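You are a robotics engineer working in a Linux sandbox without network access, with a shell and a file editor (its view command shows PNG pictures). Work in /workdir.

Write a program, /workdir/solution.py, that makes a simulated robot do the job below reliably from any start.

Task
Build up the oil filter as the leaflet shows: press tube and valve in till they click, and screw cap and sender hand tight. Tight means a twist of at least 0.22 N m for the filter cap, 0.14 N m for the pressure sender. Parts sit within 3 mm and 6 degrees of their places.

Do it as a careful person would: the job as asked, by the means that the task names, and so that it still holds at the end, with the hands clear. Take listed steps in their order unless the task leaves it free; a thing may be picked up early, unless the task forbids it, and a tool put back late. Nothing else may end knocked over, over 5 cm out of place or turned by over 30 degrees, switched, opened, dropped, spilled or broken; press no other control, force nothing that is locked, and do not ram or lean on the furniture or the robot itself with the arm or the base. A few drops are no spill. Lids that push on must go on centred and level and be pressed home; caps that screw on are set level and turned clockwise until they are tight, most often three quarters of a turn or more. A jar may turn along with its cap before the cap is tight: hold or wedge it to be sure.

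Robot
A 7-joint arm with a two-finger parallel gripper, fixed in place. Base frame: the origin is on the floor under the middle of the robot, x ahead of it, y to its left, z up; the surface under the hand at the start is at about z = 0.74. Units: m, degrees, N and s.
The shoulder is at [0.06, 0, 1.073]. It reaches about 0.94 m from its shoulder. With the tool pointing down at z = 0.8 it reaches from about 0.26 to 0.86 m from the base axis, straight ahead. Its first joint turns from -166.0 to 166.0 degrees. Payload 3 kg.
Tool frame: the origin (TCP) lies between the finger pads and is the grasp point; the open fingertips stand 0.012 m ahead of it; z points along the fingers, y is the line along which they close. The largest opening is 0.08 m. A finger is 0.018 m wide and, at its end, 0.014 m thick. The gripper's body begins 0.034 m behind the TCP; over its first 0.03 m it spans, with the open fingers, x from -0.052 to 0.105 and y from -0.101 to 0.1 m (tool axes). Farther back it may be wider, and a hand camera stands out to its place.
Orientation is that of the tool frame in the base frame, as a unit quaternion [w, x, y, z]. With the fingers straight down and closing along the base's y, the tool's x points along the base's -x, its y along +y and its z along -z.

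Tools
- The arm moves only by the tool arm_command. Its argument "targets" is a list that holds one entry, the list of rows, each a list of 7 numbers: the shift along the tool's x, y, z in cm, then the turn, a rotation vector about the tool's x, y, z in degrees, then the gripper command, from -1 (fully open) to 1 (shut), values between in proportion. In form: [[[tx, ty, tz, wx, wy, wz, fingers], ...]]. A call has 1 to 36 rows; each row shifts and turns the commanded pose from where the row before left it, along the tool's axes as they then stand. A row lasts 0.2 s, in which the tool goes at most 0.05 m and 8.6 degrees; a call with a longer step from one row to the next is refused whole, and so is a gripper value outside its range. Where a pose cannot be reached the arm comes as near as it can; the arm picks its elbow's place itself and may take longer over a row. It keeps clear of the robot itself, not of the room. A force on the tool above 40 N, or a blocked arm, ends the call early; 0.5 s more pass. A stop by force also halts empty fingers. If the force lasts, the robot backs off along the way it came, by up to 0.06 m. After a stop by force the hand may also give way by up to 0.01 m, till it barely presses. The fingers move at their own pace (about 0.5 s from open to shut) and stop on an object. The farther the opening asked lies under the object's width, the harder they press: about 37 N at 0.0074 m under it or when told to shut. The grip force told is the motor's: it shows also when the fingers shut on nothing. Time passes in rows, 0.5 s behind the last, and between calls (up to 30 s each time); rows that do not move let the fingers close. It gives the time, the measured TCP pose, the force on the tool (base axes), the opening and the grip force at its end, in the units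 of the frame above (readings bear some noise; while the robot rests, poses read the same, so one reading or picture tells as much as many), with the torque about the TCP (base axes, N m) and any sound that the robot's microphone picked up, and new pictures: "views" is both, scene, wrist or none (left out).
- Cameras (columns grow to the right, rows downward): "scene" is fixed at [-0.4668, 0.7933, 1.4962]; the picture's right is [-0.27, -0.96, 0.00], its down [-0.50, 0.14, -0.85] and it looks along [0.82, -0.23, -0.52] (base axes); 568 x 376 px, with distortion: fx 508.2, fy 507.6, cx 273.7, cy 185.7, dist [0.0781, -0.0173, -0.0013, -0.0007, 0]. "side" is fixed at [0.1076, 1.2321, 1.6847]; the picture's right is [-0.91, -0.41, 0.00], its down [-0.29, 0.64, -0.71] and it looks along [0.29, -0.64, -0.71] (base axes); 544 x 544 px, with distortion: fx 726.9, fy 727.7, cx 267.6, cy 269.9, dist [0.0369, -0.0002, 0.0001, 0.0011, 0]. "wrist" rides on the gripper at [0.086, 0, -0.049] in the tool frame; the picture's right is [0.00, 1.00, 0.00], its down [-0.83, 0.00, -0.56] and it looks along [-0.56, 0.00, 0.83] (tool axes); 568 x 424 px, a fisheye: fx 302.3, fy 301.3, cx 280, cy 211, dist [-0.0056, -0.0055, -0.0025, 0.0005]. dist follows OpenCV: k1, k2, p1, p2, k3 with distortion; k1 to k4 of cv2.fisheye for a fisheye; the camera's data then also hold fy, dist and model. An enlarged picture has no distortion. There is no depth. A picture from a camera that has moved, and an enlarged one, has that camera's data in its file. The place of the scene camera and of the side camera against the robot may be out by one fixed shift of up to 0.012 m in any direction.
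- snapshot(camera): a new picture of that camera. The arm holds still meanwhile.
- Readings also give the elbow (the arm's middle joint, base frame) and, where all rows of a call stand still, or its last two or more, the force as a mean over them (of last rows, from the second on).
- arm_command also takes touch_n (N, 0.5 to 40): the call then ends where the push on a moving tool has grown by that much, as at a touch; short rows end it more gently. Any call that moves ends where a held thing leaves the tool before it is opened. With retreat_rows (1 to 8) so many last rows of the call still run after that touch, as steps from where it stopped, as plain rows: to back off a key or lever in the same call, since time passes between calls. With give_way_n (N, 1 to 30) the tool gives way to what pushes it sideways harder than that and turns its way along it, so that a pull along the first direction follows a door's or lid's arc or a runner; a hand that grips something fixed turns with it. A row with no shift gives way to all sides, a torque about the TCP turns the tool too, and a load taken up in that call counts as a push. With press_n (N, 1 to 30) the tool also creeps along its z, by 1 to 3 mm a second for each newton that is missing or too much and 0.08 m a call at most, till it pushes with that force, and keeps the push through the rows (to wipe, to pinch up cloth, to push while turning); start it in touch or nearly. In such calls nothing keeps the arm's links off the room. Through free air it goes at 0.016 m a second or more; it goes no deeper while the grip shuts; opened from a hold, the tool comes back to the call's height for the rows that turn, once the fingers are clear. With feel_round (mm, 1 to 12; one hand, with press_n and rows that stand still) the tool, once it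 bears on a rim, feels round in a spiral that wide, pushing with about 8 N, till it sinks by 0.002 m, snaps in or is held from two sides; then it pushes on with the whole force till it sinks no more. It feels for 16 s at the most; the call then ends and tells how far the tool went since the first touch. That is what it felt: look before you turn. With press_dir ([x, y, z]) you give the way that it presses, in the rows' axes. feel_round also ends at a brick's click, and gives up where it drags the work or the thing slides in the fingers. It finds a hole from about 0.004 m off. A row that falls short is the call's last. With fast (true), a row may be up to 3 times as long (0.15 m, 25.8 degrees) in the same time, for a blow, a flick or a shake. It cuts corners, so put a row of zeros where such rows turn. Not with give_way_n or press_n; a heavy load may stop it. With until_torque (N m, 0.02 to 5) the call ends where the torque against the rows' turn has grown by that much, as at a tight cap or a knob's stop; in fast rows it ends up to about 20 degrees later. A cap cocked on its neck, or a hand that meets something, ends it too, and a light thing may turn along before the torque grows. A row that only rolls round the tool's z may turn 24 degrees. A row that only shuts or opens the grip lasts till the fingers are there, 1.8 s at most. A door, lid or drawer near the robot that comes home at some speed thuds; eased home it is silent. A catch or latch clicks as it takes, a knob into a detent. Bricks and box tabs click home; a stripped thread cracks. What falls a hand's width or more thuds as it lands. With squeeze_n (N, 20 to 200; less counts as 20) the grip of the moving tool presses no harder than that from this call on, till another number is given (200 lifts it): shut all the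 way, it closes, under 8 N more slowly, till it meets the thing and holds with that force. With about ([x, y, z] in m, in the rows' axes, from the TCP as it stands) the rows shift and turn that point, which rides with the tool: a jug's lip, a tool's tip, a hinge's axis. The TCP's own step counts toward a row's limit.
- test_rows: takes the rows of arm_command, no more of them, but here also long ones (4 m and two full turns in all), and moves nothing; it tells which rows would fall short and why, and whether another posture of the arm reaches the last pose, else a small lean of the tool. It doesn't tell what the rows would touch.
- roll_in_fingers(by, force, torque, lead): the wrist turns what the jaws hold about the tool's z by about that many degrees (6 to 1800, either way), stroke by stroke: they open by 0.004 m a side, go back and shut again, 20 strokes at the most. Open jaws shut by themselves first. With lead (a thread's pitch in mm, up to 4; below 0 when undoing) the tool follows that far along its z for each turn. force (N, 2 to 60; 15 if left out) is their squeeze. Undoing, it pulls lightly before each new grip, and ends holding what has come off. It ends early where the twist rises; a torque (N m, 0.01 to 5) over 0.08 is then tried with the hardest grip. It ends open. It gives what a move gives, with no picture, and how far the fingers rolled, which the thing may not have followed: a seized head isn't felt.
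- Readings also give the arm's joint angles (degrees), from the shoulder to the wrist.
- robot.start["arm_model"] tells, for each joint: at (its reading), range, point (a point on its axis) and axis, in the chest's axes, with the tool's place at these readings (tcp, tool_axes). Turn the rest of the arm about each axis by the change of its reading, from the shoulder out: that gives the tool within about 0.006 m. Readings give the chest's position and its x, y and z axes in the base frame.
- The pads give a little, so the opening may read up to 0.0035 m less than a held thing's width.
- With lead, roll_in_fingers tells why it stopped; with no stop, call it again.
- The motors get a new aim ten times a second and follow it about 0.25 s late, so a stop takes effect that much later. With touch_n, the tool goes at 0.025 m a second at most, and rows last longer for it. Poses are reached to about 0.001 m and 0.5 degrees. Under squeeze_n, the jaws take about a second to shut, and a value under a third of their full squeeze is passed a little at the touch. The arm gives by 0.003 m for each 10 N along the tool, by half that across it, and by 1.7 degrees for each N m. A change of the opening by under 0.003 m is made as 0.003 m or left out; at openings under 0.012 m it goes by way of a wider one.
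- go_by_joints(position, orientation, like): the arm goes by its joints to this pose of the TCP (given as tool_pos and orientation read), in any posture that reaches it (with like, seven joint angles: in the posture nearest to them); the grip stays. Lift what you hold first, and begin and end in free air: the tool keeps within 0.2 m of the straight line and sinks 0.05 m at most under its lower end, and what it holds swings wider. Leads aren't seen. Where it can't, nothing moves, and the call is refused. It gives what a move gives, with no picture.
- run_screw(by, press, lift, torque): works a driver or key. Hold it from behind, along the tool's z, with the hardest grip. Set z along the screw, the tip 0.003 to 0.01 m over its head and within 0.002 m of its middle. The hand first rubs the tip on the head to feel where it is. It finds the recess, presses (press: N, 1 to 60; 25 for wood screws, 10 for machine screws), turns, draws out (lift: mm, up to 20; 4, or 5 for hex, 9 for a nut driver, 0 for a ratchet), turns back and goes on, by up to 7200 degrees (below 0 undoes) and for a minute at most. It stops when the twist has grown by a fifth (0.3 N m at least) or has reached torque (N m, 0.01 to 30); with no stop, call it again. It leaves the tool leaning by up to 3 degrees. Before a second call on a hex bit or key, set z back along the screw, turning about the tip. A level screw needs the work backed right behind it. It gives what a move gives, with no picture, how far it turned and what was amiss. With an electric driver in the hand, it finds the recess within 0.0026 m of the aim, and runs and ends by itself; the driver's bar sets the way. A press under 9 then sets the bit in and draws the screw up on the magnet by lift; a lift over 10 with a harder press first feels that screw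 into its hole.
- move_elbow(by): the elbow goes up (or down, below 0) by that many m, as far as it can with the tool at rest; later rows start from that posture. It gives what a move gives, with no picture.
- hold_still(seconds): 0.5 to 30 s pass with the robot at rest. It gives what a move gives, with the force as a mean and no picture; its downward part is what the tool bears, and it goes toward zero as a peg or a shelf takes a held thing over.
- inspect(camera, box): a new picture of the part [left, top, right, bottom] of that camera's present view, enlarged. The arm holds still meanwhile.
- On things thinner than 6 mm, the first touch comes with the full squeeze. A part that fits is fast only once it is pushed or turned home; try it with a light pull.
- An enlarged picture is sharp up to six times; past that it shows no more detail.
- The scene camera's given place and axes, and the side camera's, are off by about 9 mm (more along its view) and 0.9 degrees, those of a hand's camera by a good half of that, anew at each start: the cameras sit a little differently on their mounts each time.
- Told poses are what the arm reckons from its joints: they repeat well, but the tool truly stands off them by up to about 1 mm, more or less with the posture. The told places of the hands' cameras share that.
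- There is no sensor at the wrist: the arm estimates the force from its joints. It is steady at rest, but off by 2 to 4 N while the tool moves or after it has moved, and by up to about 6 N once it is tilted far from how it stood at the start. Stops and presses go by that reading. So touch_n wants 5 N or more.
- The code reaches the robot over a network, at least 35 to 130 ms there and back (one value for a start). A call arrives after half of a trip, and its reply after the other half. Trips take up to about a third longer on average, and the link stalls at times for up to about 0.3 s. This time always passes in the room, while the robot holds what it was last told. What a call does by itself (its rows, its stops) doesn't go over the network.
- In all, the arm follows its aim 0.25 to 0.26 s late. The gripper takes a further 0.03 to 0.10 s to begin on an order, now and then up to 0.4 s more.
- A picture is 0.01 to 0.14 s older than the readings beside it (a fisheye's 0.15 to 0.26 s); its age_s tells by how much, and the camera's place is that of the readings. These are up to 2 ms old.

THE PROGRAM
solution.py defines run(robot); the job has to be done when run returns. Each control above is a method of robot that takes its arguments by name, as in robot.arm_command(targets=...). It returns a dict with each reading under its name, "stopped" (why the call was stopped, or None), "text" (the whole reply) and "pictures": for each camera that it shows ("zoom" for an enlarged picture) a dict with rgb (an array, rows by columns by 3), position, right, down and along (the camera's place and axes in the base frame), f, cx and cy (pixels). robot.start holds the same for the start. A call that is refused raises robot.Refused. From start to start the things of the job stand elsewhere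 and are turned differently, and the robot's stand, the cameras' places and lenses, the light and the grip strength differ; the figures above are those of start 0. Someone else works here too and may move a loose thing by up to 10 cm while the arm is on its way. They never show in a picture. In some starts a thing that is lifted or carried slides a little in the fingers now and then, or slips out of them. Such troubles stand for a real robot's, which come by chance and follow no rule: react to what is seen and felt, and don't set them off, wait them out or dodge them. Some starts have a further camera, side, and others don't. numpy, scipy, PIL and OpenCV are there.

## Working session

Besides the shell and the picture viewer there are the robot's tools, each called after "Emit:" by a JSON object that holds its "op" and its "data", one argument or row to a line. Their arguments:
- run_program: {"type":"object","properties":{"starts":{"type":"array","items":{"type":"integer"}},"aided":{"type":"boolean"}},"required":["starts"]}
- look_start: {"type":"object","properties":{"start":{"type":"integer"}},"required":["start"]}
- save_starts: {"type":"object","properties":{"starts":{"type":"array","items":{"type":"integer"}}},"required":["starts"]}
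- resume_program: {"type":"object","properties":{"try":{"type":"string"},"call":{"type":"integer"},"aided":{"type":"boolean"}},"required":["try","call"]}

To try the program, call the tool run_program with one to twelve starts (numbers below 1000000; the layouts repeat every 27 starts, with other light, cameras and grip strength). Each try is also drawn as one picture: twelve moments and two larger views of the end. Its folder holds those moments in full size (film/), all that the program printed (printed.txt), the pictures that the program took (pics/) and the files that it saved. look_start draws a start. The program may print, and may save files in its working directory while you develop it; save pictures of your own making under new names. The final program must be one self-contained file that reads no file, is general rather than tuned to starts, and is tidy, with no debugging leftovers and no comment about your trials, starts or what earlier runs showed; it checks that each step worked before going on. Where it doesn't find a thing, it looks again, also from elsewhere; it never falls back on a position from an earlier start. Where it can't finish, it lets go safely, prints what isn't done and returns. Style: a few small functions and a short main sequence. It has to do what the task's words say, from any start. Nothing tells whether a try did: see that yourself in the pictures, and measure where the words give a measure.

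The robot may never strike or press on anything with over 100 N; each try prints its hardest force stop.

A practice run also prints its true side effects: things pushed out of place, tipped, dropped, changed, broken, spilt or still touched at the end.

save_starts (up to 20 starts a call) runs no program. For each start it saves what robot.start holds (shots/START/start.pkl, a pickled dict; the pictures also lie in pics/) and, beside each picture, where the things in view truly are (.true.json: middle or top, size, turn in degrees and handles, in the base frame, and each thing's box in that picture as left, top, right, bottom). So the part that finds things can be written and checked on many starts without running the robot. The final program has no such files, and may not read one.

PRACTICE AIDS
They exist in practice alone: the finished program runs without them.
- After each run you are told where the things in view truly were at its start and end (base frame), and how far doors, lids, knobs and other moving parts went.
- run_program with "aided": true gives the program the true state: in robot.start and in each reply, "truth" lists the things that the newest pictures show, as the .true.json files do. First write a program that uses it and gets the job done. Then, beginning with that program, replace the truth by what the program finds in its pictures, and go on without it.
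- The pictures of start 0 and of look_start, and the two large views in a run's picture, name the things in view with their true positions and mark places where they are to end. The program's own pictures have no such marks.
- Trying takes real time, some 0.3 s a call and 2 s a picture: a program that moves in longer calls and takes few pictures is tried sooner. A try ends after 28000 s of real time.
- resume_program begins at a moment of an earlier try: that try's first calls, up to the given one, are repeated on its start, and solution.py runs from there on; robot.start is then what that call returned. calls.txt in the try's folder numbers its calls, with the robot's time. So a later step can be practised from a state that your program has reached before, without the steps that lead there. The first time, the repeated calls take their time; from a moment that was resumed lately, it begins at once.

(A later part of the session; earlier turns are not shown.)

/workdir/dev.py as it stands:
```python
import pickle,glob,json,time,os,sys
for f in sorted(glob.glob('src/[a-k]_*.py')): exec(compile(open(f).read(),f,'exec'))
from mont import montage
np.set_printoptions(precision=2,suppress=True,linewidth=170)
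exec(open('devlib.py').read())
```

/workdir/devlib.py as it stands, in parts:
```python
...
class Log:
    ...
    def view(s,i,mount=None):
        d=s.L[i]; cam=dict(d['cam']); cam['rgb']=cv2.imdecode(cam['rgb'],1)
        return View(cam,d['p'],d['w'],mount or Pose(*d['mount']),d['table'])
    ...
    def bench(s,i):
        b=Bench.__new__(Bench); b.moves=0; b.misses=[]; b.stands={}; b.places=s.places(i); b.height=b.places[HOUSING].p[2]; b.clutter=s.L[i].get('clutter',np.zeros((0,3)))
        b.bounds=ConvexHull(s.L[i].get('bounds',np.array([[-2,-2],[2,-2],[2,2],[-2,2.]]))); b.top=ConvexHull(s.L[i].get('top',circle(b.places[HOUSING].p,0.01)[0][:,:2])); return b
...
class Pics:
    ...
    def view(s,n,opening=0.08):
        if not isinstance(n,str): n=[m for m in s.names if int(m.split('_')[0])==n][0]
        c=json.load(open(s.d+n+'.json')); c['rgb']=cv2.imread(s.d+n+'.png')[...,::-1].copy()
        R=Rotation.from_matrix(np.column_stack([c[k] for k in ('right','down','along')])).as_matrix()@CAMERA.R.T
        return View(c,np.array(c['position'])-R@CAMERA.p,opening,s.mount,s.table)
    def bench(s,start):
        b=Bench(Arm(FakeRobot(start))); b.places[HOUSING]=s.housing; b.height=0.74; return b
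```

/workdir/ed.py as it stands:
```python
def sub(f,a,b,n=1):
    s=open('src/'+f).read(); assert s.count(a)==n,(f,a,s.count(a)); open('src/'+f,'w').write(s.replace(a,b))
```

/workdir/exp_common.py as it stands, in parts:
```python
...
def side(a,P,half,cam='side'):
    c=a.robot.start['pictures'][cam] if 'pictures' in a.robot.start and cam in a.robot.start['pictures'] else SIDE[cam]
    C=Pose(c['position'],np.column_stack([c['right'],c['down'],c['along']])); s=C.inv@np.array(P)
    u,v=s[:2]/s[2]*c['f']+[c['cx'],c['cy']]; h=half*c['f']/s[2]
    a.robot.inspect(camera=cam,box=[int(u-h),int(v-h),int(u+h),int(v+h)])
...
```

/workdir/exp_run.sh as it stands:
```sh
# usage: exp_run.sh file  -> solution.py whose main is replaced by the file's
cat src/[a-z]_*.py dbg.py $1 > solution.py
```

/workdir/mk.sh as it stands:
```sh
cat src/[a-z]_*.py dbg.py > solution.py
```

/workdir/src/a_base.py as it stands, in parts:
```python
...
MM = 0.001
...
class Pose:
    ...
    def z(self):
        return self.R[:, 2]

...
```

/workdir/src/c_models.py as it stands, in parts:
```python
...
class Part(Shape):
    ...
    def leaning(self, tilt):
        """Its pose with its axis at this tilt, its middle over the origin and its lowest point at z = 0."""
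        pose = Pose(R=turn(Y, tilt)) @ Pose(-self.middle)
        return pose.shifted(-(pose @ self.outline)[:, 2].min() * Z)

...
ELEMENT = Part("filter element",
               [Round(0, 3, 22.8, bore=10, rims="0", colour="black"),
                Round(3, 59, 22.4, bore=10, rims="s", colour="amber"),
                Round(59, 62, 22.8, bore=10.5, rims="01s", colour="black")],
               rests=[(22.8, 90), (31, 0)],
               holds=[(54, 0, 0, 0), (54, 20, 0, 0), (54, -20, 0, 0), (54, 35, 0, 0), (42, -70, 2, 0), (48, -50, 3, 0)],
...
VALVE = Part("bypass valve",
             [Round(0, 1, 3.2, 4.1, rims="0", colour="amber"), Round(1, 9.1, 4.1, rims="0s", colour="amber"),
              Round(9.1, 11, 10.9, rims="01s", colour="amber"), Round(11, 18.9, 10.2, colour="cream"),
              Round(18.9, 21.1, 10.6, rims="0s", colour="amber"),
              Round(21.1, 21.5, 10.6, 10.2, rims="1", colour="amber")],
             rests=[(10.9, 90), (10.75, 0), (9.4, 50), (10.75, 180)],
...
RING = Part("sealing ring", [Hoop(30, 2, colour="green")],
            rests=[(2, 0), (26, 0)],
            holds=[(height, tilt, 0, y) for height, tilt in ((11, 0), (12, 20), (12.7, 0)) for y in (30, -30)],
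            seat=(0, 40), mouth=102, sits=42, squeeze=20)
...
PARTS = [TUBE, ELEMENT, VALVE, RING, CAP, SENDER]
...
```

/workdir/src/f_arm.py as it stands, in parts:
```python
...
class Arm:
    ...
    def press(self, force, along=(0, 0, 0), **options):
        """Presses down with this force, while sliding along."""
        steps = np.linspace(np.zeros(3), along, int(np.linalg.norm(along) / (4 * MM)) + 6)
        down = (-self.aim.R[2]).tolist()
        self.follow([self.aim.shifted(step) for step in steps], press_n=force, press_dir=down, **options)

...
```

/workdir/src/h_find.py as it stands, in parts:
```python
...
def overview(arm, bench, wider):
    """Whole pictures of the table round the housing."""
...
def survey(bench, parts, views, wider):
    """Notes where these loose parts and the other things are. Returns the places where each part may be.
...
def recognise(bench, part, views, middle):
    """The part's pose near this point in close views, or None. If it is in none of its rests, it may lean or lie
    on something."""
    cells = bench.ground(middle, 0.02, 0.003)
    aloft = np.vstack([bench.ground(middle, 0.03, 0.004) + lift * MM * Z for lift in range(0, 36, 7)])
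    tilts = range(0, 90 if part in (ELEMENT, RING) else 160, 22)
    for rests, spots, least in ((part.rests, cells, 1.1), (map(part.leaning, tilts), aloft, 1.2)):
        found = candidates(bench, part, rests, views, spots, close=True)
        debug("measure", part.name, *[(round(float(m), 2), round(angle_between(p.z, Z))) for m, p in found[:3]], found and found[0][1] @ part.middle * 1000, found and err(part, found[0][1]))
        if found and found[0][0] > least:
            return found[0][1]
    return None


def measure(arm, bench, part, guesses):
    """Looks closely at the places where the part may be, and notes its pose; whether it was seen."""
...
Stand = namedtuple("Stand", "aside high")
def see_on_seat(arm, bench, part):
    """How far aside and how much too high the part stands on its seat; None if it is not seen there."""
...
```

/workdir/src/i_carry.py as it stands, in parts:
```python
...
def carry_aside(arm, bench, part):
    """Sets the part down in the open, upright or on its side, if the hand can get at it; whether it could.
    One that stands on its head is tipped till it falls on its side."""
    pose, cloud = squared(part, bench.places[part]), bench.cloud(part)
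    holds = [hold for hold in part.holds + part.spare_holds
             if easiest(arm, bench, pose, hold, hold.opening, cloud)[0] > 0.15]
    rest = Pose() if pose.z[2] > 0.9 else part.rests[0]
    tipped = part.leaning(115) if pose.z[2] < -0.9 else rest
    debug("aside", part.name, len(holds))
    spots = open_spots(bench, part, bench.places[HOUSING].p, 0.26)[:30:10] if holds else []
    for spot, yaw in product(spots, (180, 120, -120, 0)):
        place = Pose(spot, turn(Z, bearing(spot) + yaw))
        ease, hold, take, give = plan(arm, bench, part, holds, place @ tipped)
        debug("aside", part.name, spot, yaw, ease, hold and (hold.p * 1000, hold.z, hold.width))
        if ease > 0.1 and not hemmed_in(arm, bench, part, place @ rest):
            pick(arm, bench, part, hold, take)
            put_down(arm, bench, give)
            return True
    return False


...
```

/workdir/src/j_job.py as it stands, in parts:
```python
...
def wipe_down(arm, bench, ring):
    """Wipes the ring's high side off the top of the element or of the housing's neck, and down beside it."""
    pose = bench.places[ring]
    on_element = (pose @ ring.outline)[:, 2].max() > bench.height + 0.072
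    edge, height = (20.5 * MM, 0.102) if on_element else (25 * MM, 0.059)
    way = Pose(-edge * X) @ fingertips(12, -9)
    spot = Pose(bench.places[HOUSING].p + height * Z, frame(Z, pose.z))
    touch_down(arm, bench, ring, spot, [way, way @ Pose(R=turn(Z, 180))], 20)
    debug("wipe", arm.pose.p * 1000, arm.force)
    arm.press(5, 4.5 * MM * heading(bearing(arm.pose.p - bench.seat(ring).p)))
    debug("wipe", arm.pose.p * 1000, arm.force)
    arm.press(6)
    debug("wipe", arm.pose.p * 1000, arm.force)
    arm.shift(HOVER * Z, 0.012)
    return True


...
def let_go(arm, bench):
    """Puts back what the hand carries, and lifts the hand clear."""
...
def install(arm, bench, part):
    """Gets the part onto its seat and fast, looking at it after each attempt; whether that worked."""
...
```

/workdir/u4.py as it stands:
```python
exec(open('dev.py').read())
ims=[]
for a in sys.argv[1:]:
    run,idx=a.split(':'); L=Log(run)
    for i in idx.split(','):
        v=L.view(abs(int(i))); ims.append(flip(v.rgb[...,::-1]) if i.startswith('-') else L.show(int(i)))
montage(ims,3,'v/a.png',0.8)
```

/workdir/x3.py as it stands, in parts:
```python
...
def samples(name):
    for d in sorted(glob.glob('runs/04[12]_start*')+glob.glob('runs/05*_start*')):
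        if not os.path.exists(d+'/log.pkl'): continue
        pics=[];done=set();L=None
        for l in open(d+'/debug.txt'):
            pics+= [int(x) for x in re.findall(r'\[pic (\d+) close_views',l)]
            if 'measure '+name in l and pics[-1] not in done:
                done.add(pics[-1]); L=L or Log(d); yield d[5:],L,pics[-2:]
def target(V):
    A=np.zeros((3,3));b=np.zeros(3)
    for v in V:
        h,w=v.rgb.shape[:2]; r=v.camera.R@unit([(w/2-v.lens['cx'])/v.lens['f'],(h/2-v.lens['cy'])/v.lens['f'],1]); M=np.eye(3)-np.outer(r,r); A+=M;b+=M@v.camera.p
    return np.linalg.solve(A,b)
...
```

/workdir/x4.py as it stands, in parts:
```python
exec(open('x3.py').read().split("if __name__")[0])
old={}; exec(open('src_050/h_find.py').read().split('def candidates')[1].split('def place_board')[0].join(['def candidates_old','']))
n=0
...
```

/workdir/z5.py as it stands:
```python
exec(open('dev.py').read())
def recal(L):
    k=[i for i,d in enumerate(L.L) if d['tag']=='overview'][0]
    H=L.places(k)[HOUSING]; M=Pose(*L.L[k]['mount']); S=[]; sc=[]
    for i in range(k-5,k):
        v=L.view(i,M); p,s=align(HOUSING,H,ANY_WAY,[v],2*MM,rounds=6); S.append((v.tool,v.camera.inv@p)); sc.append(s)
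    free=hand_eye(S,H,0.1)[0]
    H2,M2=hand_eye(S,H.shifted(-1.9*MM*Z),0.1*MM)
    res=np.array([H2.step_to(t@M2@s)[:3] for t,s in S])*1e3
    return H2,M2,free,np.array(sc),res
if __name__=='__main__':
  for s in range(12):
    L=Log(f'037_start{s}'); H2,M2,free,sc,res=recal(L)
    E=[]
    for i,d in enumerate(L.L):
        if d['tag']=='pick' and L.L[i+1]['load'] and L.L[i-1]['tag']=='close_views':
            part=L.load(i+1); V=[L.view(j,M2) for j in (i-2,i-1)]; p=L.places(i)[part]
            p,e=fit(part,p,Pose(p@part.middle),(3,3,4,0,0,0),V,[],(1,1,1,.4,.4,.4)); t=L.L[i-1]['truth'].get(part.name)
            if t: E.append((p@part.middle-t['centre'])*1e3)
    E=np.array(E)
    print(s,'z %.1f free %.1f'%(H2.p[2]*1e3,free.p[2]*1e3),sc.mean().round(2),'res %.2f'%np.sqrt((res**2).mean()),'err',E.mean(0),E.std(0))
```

Emit:
{"op": "resume_program", "data": {
  "try": "050_start425",
  "call": 172
}}

```text
start 425: the program ran to its end; ended at 616 s after 103 calls; force stops 0; side effects: none; picture: runs/052_start425/film.png
truly, at the start (base frame, m): filter element middle [0.707, 0.194, 0.771], turned -72.0 degrees; sealing ring middle [0.537, -0.176, 0.766], turned -119.0 degrees; centre tube middle [0.635, -0.203, 0.783], turned -119.0 degrees; bypass valve middle [0.679, 0.085, 0.751], turned -107.0 degrees; filter cap middle [0.581, 0.158, 0.773], turned -35.0 degrees; pressure sender middle [0.454, -0.028, 0.751], turned 52.0 degrees; slim relay middle [0.569, 0.394, 0.763], turned -90.0 degrees; cube relay middle [0.569, 0.446, 0.763], turned -90.0 degrees; cube relay middle [0.625, 0.394, 0.763], turned -90.0 degrees; slim relay middle [0.625, 0.446, 0.763], turned -90.0 degrees; relay carrier middle [0.625, 0.42, 0.748], turned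 -90.0 degrees; fuse puller middle [0.681, 0.394, 0.765], turned -90.0 degrees; cube relay middle [0.681, 0.446, 0.763], turned -90.0 degrees
truly, at the end (base frame, m): filter element middle [0.61, 0.035, 0.807], turned -83.0 degrees; sealing ring middle [0.61, 0.035, 0.782], turned 33.0 degrees; centre tube middle [0.61, 0.035, 0.803], turned -98.0 degrees; bypass valve middle [0.61, 0.035, 0.842], turned -92.0 degrees; filter cap middle [0.581, 0.158, 0.773], turned -35.0 degrees; pressure sender middle [0.454, -0.028, 0.751], turned 52.0 degrees; parts board middle [0.572, -0.196, 0.752], turned -119.0 degrees; leaflet middle [0.915, -0.016, 0.873], turned -92.0 degrees; fuse puller middle [0.681, 0.394, 0.765], turned -90.0 degrees; relay carrier middle [0.625, 0.42, 0.748], turned -90.0 degrees
sealing ring: the sealing ring was not found
True 0
```

```bash
cd /workdir; cut -c1-220 runs/052_start425/debug.txt | grep -v "^survey [fp]" | sed 's/\[pic [0-9]* overview\]//g' | tail -42
```

```text
===== sealing ring set_in None t 0.803
        survey filter cap (1.6, 90, array([582., 156., 773.])) (1.26, 90, array([568., 167., 773.]))
survey sealing ring
              survey filter cap (1.57, 90, array([582., 156., 773.])) (1.25, 90, array([567., 166., 773.]))
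survey sealing ring (1.07, 45, array([643.,   7., 770.])) (1.03, 45, array([588., 566., 764.]))
  [pic 11 close_views]  [pic 12 close_views]measure sealing ring [] []
measure sealing ring (0.75, 66) (0.67, 66) (0.57, 88) [631.91   1.6  776.04] 
  [pic 13 close_views]  [pic 14 close_views]measure sealing ring [] []
measure sealing ring (0.55, 88) (0.51, 74) (0.51, 66) [564.64 560.15 807.04] 
  [pic 15 close_views]  [pic 16 close_views]measure sealing ring [] []
measure sealing ring (1.18, 51) (0.9, 44) (0.76, 88) [644.79   8.06 769.46] 
TROUBLE the sealing ring was not found None
  [pic 17 close_views]  [pic 18 close_views]seat sealing ring 0.651 -0.002 [ 0.5  -1.05 27.07] 47.102  -88.431
===== sealing ring set_in None t 158.675
        survey filter cap (1.66, 90, array([581., 157., 773.])) (1.17, 90, array([ 847., -157.,  773.]))
survey sealing ring
              survey filter cap (1.61, 90, array([582., 157., 773.])) (1.27, 90, array([567., 167., 7
survey sealing ring (1.12, 45, array([643.,   8., 770.])) (0.89, 65, array([637.,   8., 776.]))
  [pic 30 close_views]  [pic 31 close_views]measure sealing ring [] []
measure sealing ring (1.46, 53) (0.95, 55) (0.85, 44) [642.99   6.   772.41] 
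plan 0.471 (-62, 35, 113, 20)
  [pic 32 pick]hover 0.828 [-0.46  0.03  0.  ] 
grip 0.004 0.005 [-0.06 -0.49  0.57] [ 0.9 -1.7  0. ]
  [pic 33 see_load]load 0.668 [0.47 0.39 0.67 0.31 0.5  0.51 0.5  0.38 0.27 0.33 0.29 0.3  0.28 0.2  0.21 0.21] tool mm [-3.24 -0.29 -5.55] deg 16.972 housing 0.809 [0.17 0.46] 
  [pic 34 see_load]load 0.855 [0.86 0.78] tool mm [ 0.83  0.08 -0.63] deg 0.428 housing 0.823 [ 0.03 -0.59] 
  [pic 35 see_load]load 0.784 [0.78 0.7 ] tool mm [ 0.41 -0.09 -0.12] deg 0.316 housing 0.709 [-0.02 -0.96] 
  [pic 36 drop_ring]clings 0.019
  [pic 37 close_views]  [pic 38 close_views]seat sealing ring 0.957 0.598 [-0.55 -0.13  0.23] 0.15  -136.687
done [0.57 0.31]
time 325.85
```

```bash
cd /workdir; python - <<'E'
exec(open('ed.py').read())
sub('h_find.py','tilts = range(0, 90 if part in (ELEMENT, RING) else 160, 22)','tilts = np.linspace(0, 77 if part in (ELEMENT, RING) else 154, 8)')
E
cat > x9.py <<'E'
exec(open('x3.py').read().split("if __name__")[0])
n=0
for part in (RING,):
  for run,L,idx in samples(part.name):
    if run[:3] not in ('051','052'): continue
    V=[L.view(i) for i in idx]; b=L.bench(idx[0]); t=target(V)
    if t[1]>0.3: continue
    n+=1
    if n%2!=int(sys.argv[1]): continue
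    print(run,idx,(t*1e3).round()); recognise(b,part,V,t); sys.stdout.flush()
E
(timeout 570 python x9.py 0 > /tmp/x3a.txt &  timeout 570 python x9.py 1 > /tmp/x3b.txt; wait); cat /tmp/x3a.txt /tmp/x3b.txt | grep -v "\[\] \[\]" | cut -c1-120 | paste - -
```

```text
051_start425 [15, 16] [639.  -5. 776.]	measure sealing ring (1.52, 55) (1.49, 53) [642.43   5.03 773.36] 
051_start425 [34, 35] [634.   5. 776.]	measure sealing ring (1.48, 53) (1.39, 54) (1.19, 55) [643.29   5.98 772.06] 
051_start425 [53, 54] [642.  -1. 776.]	measure sealing ring (1.5, 53) (1.47, 53) (1.46, 55) [642.86   5.71 771.86] 
051_start425 [70, 71] [642.   2. 775.]	measure sealing ring (1.54, 55) (1.51, 53) (1.47, 53) [642.47   5.06 773.36] 
052_start425 [15, 16] [641.  -1. 776.]	measure sealing ring (1.51, 54) (1.31, 55) [642.46   5.39 773.45] 
051_start425 [11, 12] [644.   8. 770.]	measure sealing ring (1.24, 52) (1.05, 55) (0.97, 55) [643.15   6.79 772.45] 
051_start425 [30, 31] [644.   8. 771.]	measure sealing ring (1.52, 53) (1.5, 55) [643.1    5.76 772.42] 
051_start425 [49, 50] [644.   9. 770.]	measure sealing ring (1.51, 55) (1.48, 54) [642.2    5.36 773.36] 
051_start425 [68, 69] [643.   7. 770.]	measure sealing ring (1.53, 53) (1.42, 55) [642.18   5.38 773.08] 
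052_start425 [11, 12] [644.   7. 769.]	measure sealing ring (1.46, 54) (1.3, 53) (1.16, 55) [642.91   5.26 772.61] 
052_start425 [30, 31] [643.   8. 770.]	measure sealing ring (1.54, 53) (1.42, 55) [642.97   6.02 772.47] 
```

```bash
cd /workdir; python - <<'E'
exec(open('ed.py').read())
sub('i_carry.py','''    One that stands on its head is tipped till it falls on its side."""''','''    One that stands on its head is tipped till it falls on its side, and the ring is set down aslant to fall flat."""''')
sub('i_carry.py','''    tipped = part.leaning(115) if pose.z[2] < -0.9 else rest
''','''    tipped = RING.leaning(55) if part is RING else part.leaning(115) if pose.z[2] < -0.9 else rest
''')
E
cat > /tmp/body.py <<'E'
    globals()['ATTEMPTS']=4
    found = survey(bench, PARTS[3:], overview(arm, bench, True), True)
    print(measure(arm, bench, RING, found[RING]))
    holds=RING.holds; hem=hemmed_in
    RING.holds=[]; globals()['hemmed_in']=lambda *a: False
    try:
        print('carried', carry_aside(arm, bench, RING))
    except Trouble as t:
        print(t); let_go(arm, bench)
    RING.holds=holds; globals()['hemmed_in']=hem
    print(install(arm, bench, RING), arm.open_catches)
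    arm.open_catches=1; bench.stands[VALVE]=Stand(0,0)
    print(install(arm, bench, VALVE), arm.open_catches)
E
python resume.py 050_start425 51 3 0.08 /tmp/body.py
```

```text
(no output)
```

Emit:
{"op": "resume_program", "data": {
  "try": "050_start425",
  "call": 172
}}

```text
start 425: the program ran to its end; ended at 588 s after 90 calls; force stops 1, the hardest at 43 N; side effects: none; picture: runs/053_start425/film.png
truly, at the start (base frame, m): filter element middle [0.707, 0.194, 0.771], turned -72.0 degrees; sealing ring middle [0.537, -0.176, 0.766], turned -119.0 degrees; centre tube middle [0.635, -0.203, 0.783], turned -119.0 degrees; bypass valve middle [0.679, 0.085, 0.751], turned -107.0 degrees; filter cap middle [0.581, 0.158, 0.773], turned -35.0 degrees; pressure sender middle [0.454, -0.028, 0.751], turned 52.0 degrees; slim relay middle [0.569, 0.394, 0.763], turned -90.0 degrees; cube relay middle [0.569, 0.446, 0.763], turned -90.0 degrees; cube relay middle [0.625, 0.394, 0.763], turned -90.0 degrees; slim relay middle [0.625, 0.446, 0.763], turned -90.0 degrees; relay carrier middle [0.625, 0.42, 0.748], turned -90.0 degrees; fuse puller middle [0.681, 0.394, 0.765], turned -90.0 degrees; cube relay middle [0.681, 0.446, 0.763], turned -90.0 degrees
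truly, at the end (base frame, m): filter element middle [0.61, 0.035, 0.807], turned -83.0 degrees; sealing ring middle [0.61, 0.035, 0.782], turned 27.0 degrees; centre tube middle [0.61, 0.035, 0.803], turned -98.0 degrees; bypass valve middle [0.61, 0.035, 0.842], turned -92.0 degrees; filter cap middle [0.581, 0.158, 0.773], turned -35.0 degrees; pressure sender middle [0.454, -0.028, 0.751], turned 52.0 degrees; parts board middle [0.572, -0.196, 0.752], turned -119.0 degrees; leaflet middle [0.915, -0.016, 0.873], turned -92.0 degrees; cube relay middle [0.625, 0.394, 0.763], turned -90.0 degrees; fuse puller middle [0.681, 0.394, 0.765], turned -90.0 degrees; relay carrier middle [0.625, 0.42, 0.748], turned -90.0 degrees; cube relay middle [0.681, 0.446, 0.763], turned -90.0 degrees
True
carried False
True 0
True 1
```

```bash
cd /workdir; cut -c1-200 runs/053_start425/debug.txt | grep -v "^survey [fp]" | sed 's/\[pic [0-9]* overview\]//g' | tail -42
```

```text
              survey filter cap (1.59, 90, array([582., 157., 773.])) (1.25, 90, array([
survey sealing ring (1.08, 45, array([644.,   7., 770.])) (0.89, 45, array([583., 570., 764.]))
  [pic 7 close_views]  [pic 8 close_views]measure sealing ring [] []
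measure sealing ring (1.49, 55) (1.47, 53) [641.97   5.05 773.36] 
aside sealing ring 0
===== sealing ring set_in None t 81.345
        survey filter cap (1.6, 90, array([582., 157., 773.])) (1.29, 89, array([568., 167., 774.]))
survey sealing ring
              survey filter cap (1.59, 90, array([582., 157., 773.])) (1.26, 90, 
survey sealing ring (1.09, 45, array([643.,   8., 770.])) (0.86, 64, array([640.,   2., 776.]))
  [pic 20 close_views]  [pic 21 close_views]measure sealing ring [] []
measure sealing ring (1.47, 54) (1.16, 55) (0.9, 58) [643.15   5.34 772.88] 
plan 0.471 (-64, 35, 113, 20)
  [pic 22 pick]hover 0.872 [-1.03  0.5   0.  ] 
grip 0.004 0.005 [ 0.32 -0.16 -0.05] [-0.2 -0.5 -2. ]
  [pic 23 see_load]load 0.713 [0.54 0.46 0.71 0.36 0.5  0.51 0.51 0.36 0.34 0.38 0.31 0.31 0.33 0.27 0.2  0.18] tool mm [-1.57 -0.04 -3.37] deg 14.23 housing 0.843 [0.32 0.25] 
  [pic 24 see_load]load 0.828 [0.83 0.75] tool mm [ 0.45  0.34 -0.2 ] deg 0.271 housing 0.795 [-0.13  0.1 ] 
  [pic 25 see_load]load 0.858 [0.86 0.78] tool mm [ 0.31  0.13 -0.13] deg 0.169 housing 0.792 [ 0.11 -0.72] 
  [pic 26 drop_ring]clings 0.01
  [pic 27 close_views]  [pic 28 close_views]seat sealing ring 0.972 0.62 [-0.58  0.11  0.09] 0.162  -134.983
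done [0.6  0.18]
===== bypass valve push_home [0 0] t 262.956
touch 1.0
 press 12 [-5.8 -0.7 13.3] [610.6  34.  864.7] 1
 press 18 [-5.6 -1.5 17.1] [610.5  34.  864.6] 1
 press 24 [-8.6 -1.6 23.6] [610.7  34.  864.6] 1
 press 30 [-10.8  -1.7  30. ] [610.8  34.  864.5] 1
  STOP stopped in row 3: the force on the tool passed its limit at 43 N (the readings are from after the stop); the c t 579.0 [-3.8 -1.7  6.9]
 press None [-3.8 -1.7  6.9] [611.6  33.6 865. ] 1
  [pic 29 close_views]  [pic 30 close_views]seat bypass valve 0.85 0.813 [0.21 0.37 0.29] 0.601  177.556
done [0.49 0.4 ]
time 298.155
```

```bash
cd /workdir; cat > /tmp/body.py <<'E'
    globals()['ATTEMPTS']=4
    found = survey(bench, PARTS[3:], overview(arm, bench, True), True)
    print(measure(arm, bench, RING, found[RING]))
    try:
        print('carried', carry_aside(arm, bench, RING))
    except Trouble as t:
        print(t); let_go(arm, bench)
    print(install(arm, bench, RING), arm.open_catches)
E
python resume.py 050_start425 51 3 0.08 /tmp/body.py
```

```text
(no output)
```

Emit:
{"op": "resume_program", "data": {
  "try": "050_start425",
  "call": 172
}}

```text
start 425: the program ran to its end; ended at 683 s after 111 calls; force stops 0; side effects: none; picture: runs/054_start425/film.png
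truly, at the start (base frame, m): filter element middle [0.707, 0.194, 0.771], turned -72.0 degrees; sealing ring middle [0.537, -0.176, 0.766], turned -119.0 degrees; centre tube middle [0.635, -0.203, 0.783], turned -119.0 degrees; bypass valve middle [0.679, 0.085, 0.751], turned -107.0 degrees; filter cap middle [0.581, 0.158, 0.773], turned -35.0 degrees; pressure sender middle [0.454, -0.028, 0.751], turned 52.0 degrees; slim relay middle [0.569, 0.394, 0.763], turned -90.0 degrees; cube relay middle [0.569, 0.446, 0.763], turned -90.0 degrees; cube relay middle [0.625, 0.394, 0.763], turned -90.0 degrees; slim relay middle [0.625, 0.446, 0.763], turned -90.0 degrees; relay carrier middle [0.625, 0.42, 0.748], turned -90.0 degrees; fuse puller middle [0.681, 0.394, 0.765], turned -90.0 degrees; cube relay middle [0.681, 0.446, 0.763], turned -90.0 degrees
truly, at the end (base frame, m): filter element middle [0.61, 0.035, 0.807], turned -84.0 degrees; sealing ring middle [0.608, 0.033, 0.823], turned 7.0 degrees; centre tube middle [0.61, 0.035, 0.803], turned -98.0 degrees; bypass valve middle [0.61, 0.035, 0.842], turned -92.0 degrees; filter cap middle [0.581, 0.158, 0.773], turned -35.0 degrees; pressure sender middle [0.454, -0.028, 0.751], turned 52.0 degrees; parts board middle [0.572, -0.196, 0.752], turned -119.0 degrees; leaflet middle [0.915, -0.016, 0.873], turned -92.0 degrees; fuse puller middle [0.681, 0.394, 0.765], turned -90.0 degrees; relay carrier middle [0.625, 0.42, 0.748], turned -90.0 degrees
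True
carried False
False 0
```

```bash
cd /workdir; cut -c1-200 runs/054_start425/debug.txt | grep -v "^survey [fp]" | sed 's/\[pic [0-9]* overview\]//g' | tail -42
```

```text
aside sealing ring [0.71 0.25 0.74] 180 0.711 (array([ 0., 30., 12.]), array([ 0.34,  0.  , -0.94]), np.float64(0.00519287262263312))
aside sealing ring [0.71 0.25 0.74] 120 0.363 (array([ 0., 30., 12.]), array([ 0.34,  0.  , -0.94]), np.float64(0.00519287262263312))
aside sealing ring [0.71 0.25 0.74] -120 0.711 (array([ 0., 30., 12.]), array([ 0.34,  0.  , -0.94]), np.float64(0.00519287262263312))
aside sealing ring [0.71 0.25 0.74] 0 0.141 (array([  4.5 , -30.  ,   7.36]), array([-0.64,  0.  , -0.77]), np.float64(0.005091392962980702))
aside sealing ring [0.43 0.09 0.74] 180 0.44 (array([ 0., 30., 12.]), array([ 0.34,  0.  , -0.94]), np.float64(0.00519287262263312))
aside sealing ring [0.43 0.09 0.74] 120 0.711 (array([ 0., 30., 12.]), array([ 0.34,  0.  , -0.94]), np.float64(0.00519287262263312))
aside sealing ring [0.43 0.09 0.74] -120 0.711 (array([ 0., 30., 12.]), array([ 0.34,  0.  , -0.94]), np.float64(0.00519287262263312))
aside sealing ring [0.43 0.09 0.74] 0 0.711 (array([ 0., 30., 12.]), array([ 0.34,  0.  , -0.94]), np.float64(0.00519287262263312))
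===== sealing ring set_in None t 116.732
        survey filter cap (1.62, 90, array([581., 157., 773.])) (1.28, 90, array([567., 167., 773.]))
survey sealing ring
              survey filter cap (1.59, 90, array([582., 157., 773.])) (1.22, 90, 
survey sealing ring (1.09, 45, array([642.,   7., 770.])) (0.9, 65, array([642.,  -1., 776.]))
  [pic 20 close_views]  [pic 21 close_views]measure sealing ring [] []
measure sealing ring (1.44, 53) (1.42, 54) (1.14, 55) [643.18   5.77 771.99] 
plan 0.471 (-62, 35, 113, 20)
  [pic 22 pick]hover 0.85 [-0.73  0.11  0.  ] 
grip 0.004 0.005 [0.19 0.2  0.42] [-2.2 -0.7  0.2]
  [pic 23 see_load]load 0.602 [0.51 0.43 0.45 0.3  0.6  0.45 0.53 0.42 0.26 0.34 0.26 0.28 0.3  0.2  0.22 0.18] tool mm [-0.4   0.78  7.8 ] deg 20.825 housing 0.817 [ 0.26 -0.04] 
  [pic 24 see_load]load 0.525 [0.37 0.49 0.51 0.3  0.25 0.31 0.25 0.26 0.52 0.26 0.16 0.17 0.17 0.19 0.21 0.29] tool mm [ -4.71  -3.13 -11.27] deg 20.31 housing 1.0 [-0.4   0.14] 
  [pic 25 see_load]load 0.685 [0.69 0.61 0.52 0.53 0.4  0.35 0.39 0.43 0.3  0.28 0.35 0.15 0.23 0.1  0.14 0.07] tool mm [0.98 0.16 0.23] deg 1.265 housing 0.712 [-0.34 -1.51] 
  [pic 26 drop_ring]clings 0.081
  [pic 27 close_views]  [pic 28 close_views]seat sealing ring 0.872 0.751 [-2.04 -2.11 41.1 ] 42.378  -129.671
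===== sealing ring wipe_down [ 4.28 62.15] t 345.63
touch 1.0
wipe [630.9  58.8 848.2] [ 0.7 -1.5  1.9]
wipe [632.7  62.6 844.8] [-1.1 -2.   1.1]
wipe [633.6  61.9 837.3] [-1.2 -2.5  0.7]
  [pic 29 close_views]  [pic 30 close_views]seat sealing ring 0.868 0.755 [-1.83 -2.08 40.89] 42.175  -129.742
===== sealing ring wipe_down [ 4.11 61.86] t 377.609
touch 1.0
wipe [630.4  59.  848.2] [-1.2 -1.9  1. ]
wipe [633.6  62.1 845. ] [-1.4 -2.1  1.1]
wipe [633.7  62.3 835.8] [ 0.2 -1.4  1. ]
  [pic 31 close_views]  [pic 32 close_views]seat sealing ring 0.854 0.75 [-1.85 -2.24 41.04] 42.066  -129.788
===== sealing ring wipe_down [ 4.24 61.96] t 409.864
touch 1.0
wipe [630.5  58.6 848.4] [-1.4 -1.3  0.6]
wipe [633.8  61.9 843.7] [-1.2 -2.3 -0.2]
wipe [633.5  62.2 828.9] [-2.2 -3.2 -0.4]
  [pic 33 close_views]  [pic 34 close_views]seat sealing ring 0.901 0.754 [-1.79 -2.3  40.97] 42.231  -129.709
time 440.392
```

```bash
cd /workdir; python - <<'E'
exec(open('ed.py').read())
sub('c_models.py','(12.7, 0))','(12.8, 0))')
sub('j_job.py','''    edge, height = (20.5 * MM, 0.102) if on_element else (25 * MM, 0.059)
''','''    edge, stroke, height = np.array((16.5, 8.5, 104) if on_element else (25, 4.5, 59)) * MM
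''')
sub('j_job.py','arm.press(5, 4.5 * MM * heading','arm.press(5, stroke * heading')
E
grep -n "snapshot\|inspect" runs/054_start425/calls.txt | tail -8;  cat > /tmp/body.py <<'E'
    globals()['ATTEMPTS']=4
    bench.stands[RING]=see_on_seat(arm,bench,RING)
    print(install(arm, bench, RING), arm.open_catches)
E
python resume.py 054_start425 28 3 0.08 /tmp/body.py; python u4.py 054_start425:27,28,23,24,25,26
```

```text
245:245 592.2 s inspect
247:247 595.6 s inspect
257:257 621.5 s inspect
259:259 624.9 s inspect
269:269 650.2 s inspect
271:271 653.6 s inspect
281:281 679.2 s inspect
283:283 682.6 s inspect
```

View /workdir/v/a.png

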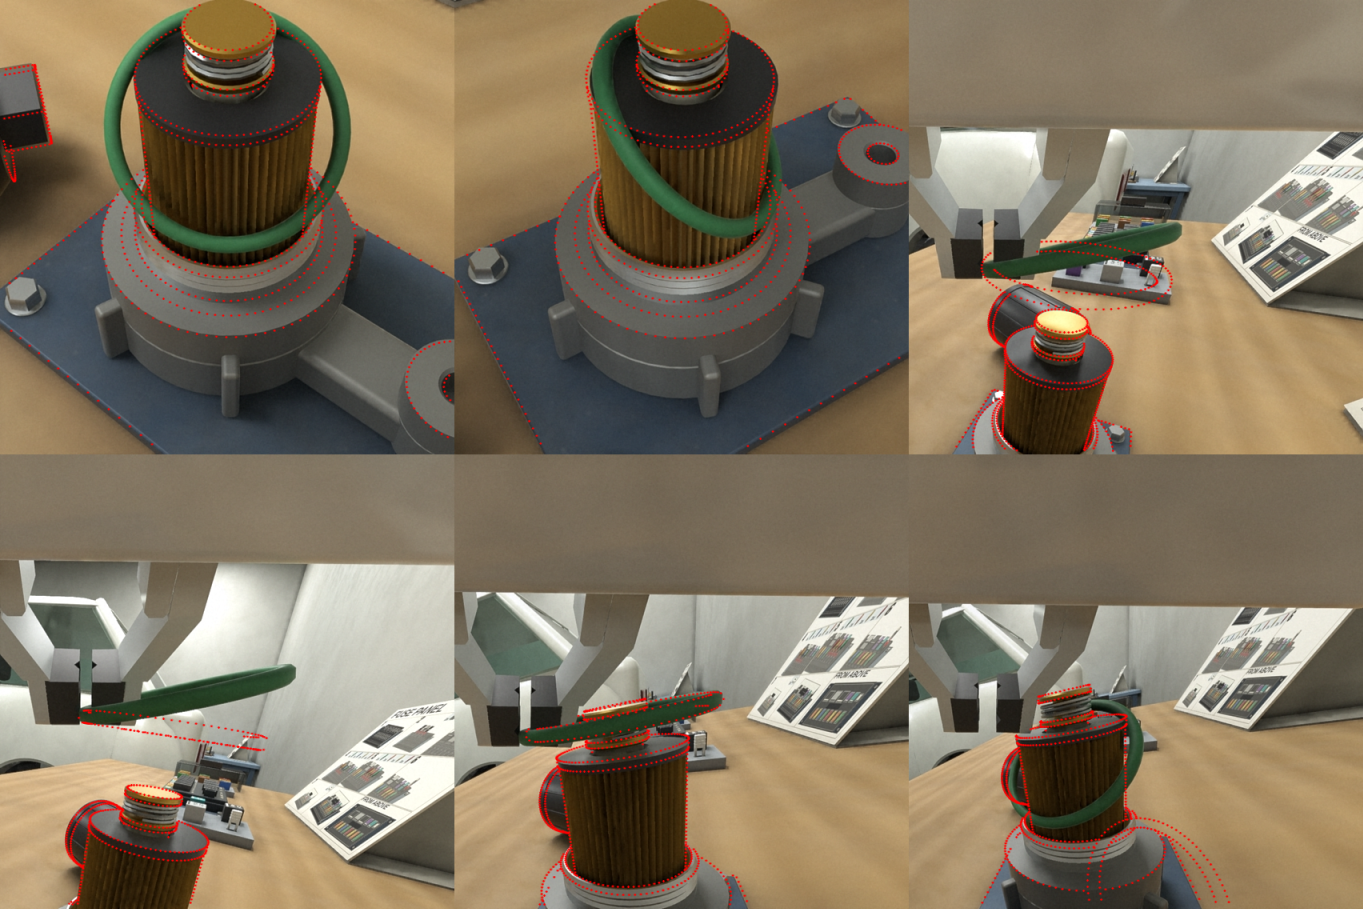

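Emit:
{"op": "resume_program", "data": {
  "try": "054_start425",
  "call": 247
}}

```text
start 425: the program ran to its end; ended at 664 s after 29 calls; force stops 0; side effects: none; picture: runs/055_start425/film.png
truly, at the start (base frame, m): filter element middle [0.707, 0.194, 0.771], turned -72.0 degrees; sealing ring middle [0.537, -0.176, 0.766], turned -119.0 degrees; centre tube middle [0.635, -0.203, 0.783], turned -119.0 degrees; bypass valve middle [0.679, 0.085, 0.751], turned -107.0 degrees; filter cap middle [0.581, 0.158, 0.773], turned -35.0 degrees; pressure sender middle [0.454, -0.028, 0.751], turned 52.0 degrees; slim relay middle [0.569, 0.394, 0.763], turned -90.0 degrees; cube relay middle [0.569, 0.446, 0.763], turned -90.0 degrees; cube relay middle [0.625, 0.394, 0.763], turned -90.0 degrees; slim relay middle [0.625, 0.446, 0.763], turned -90.0 degrees; relay carrier middle [0.625, 0.42, 0.748], turned -90.0 degrees; fuse puller middle [0.681, 0.394, 0.765], turned -90.0 degrees; cube relay middle [0.681, 0.446, 0.763], turned -90.0 degrees
truly, at the end (base frame, m): filter element middle [0.61, 0.034, 0.807], turned -83.0 degrees; sealing ring middle [0.61, 0.036, 0.782], turned 36.0 degrees; centre tube middle [0.61, 0.035, 0.803], turned -98.0 degrees; bypass valve middle [0.61, 0.035, 0.842], turned -92.0 degrees; filter cap middle [0.581, 0.158, 0.773], turned -35.0 degrees; pressure sender middle [0.454, -0.028, 0.751], turned 52.0 degrees; parts board middle [0.572, -0.196, 0.752], turned -119.0 degrees; leaflet middle [0.915, -0.016, 0.873], turned -92.0 degrees; fuse puller middle [0.681, 0.394, 0.765], turned -90.0 degrees; relay carrier middle [0.625, 0.42, 0.748], turned -90.0 degrees
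True 0
```

```bash
cd /workdir; cut -c1-200 runs/055_start425/debug.txt | grep -v "^survey [fp]" | sed 's/\[pic [0-9]* overview\]//g' | tail -32
```

```text
  [pic 0 close_views]  [pic 1 close_views]seat sealing ring 0.809 0.691 [-0.52 -2.68 40.78] 41.717  -98.193
===== sealing ring wipe_down [ 4.06 61.57] t 170.162
touch 1.0
wipe [614.7  62.3 855.8] [-0.2 -0.2  2.9]
wipe [615.2  70.3 851.2] [-0.8 -0.5  1.9]
wipe [616.   71.5 845.9] [-0.2  0.9  2.4]
  [pic 2 close_views]  [pic 3 close_views]seat sealing ring 0.925 0.649 [-0.18 -0.81  7.56] 13.649  -90.883
===== sealing ring wipe_down [ 1.29 15.05] t 205.715
touch 0.278
wipe [598.3  68.7 804.4] [-1.  -1.9  1.6]
wipe [596.3  73.2 802. ] [-1.4 -2.2  1. ]
wipe [596.5  73.2 796. ] [-1.2 -2.1  2. ]
  [pic 4 close_views]  [pic 5 close_views]seat sealing ring 0.975 0.617 [-0.37  1.08 -0.12] 0.397  -134.284
done [1.15 0.1 ]
time 235.112
```

```bash
cd /workdir; python final.py; sh mk.sh
```

```text
unused var edges eye
undefined set()
1635 lines
```

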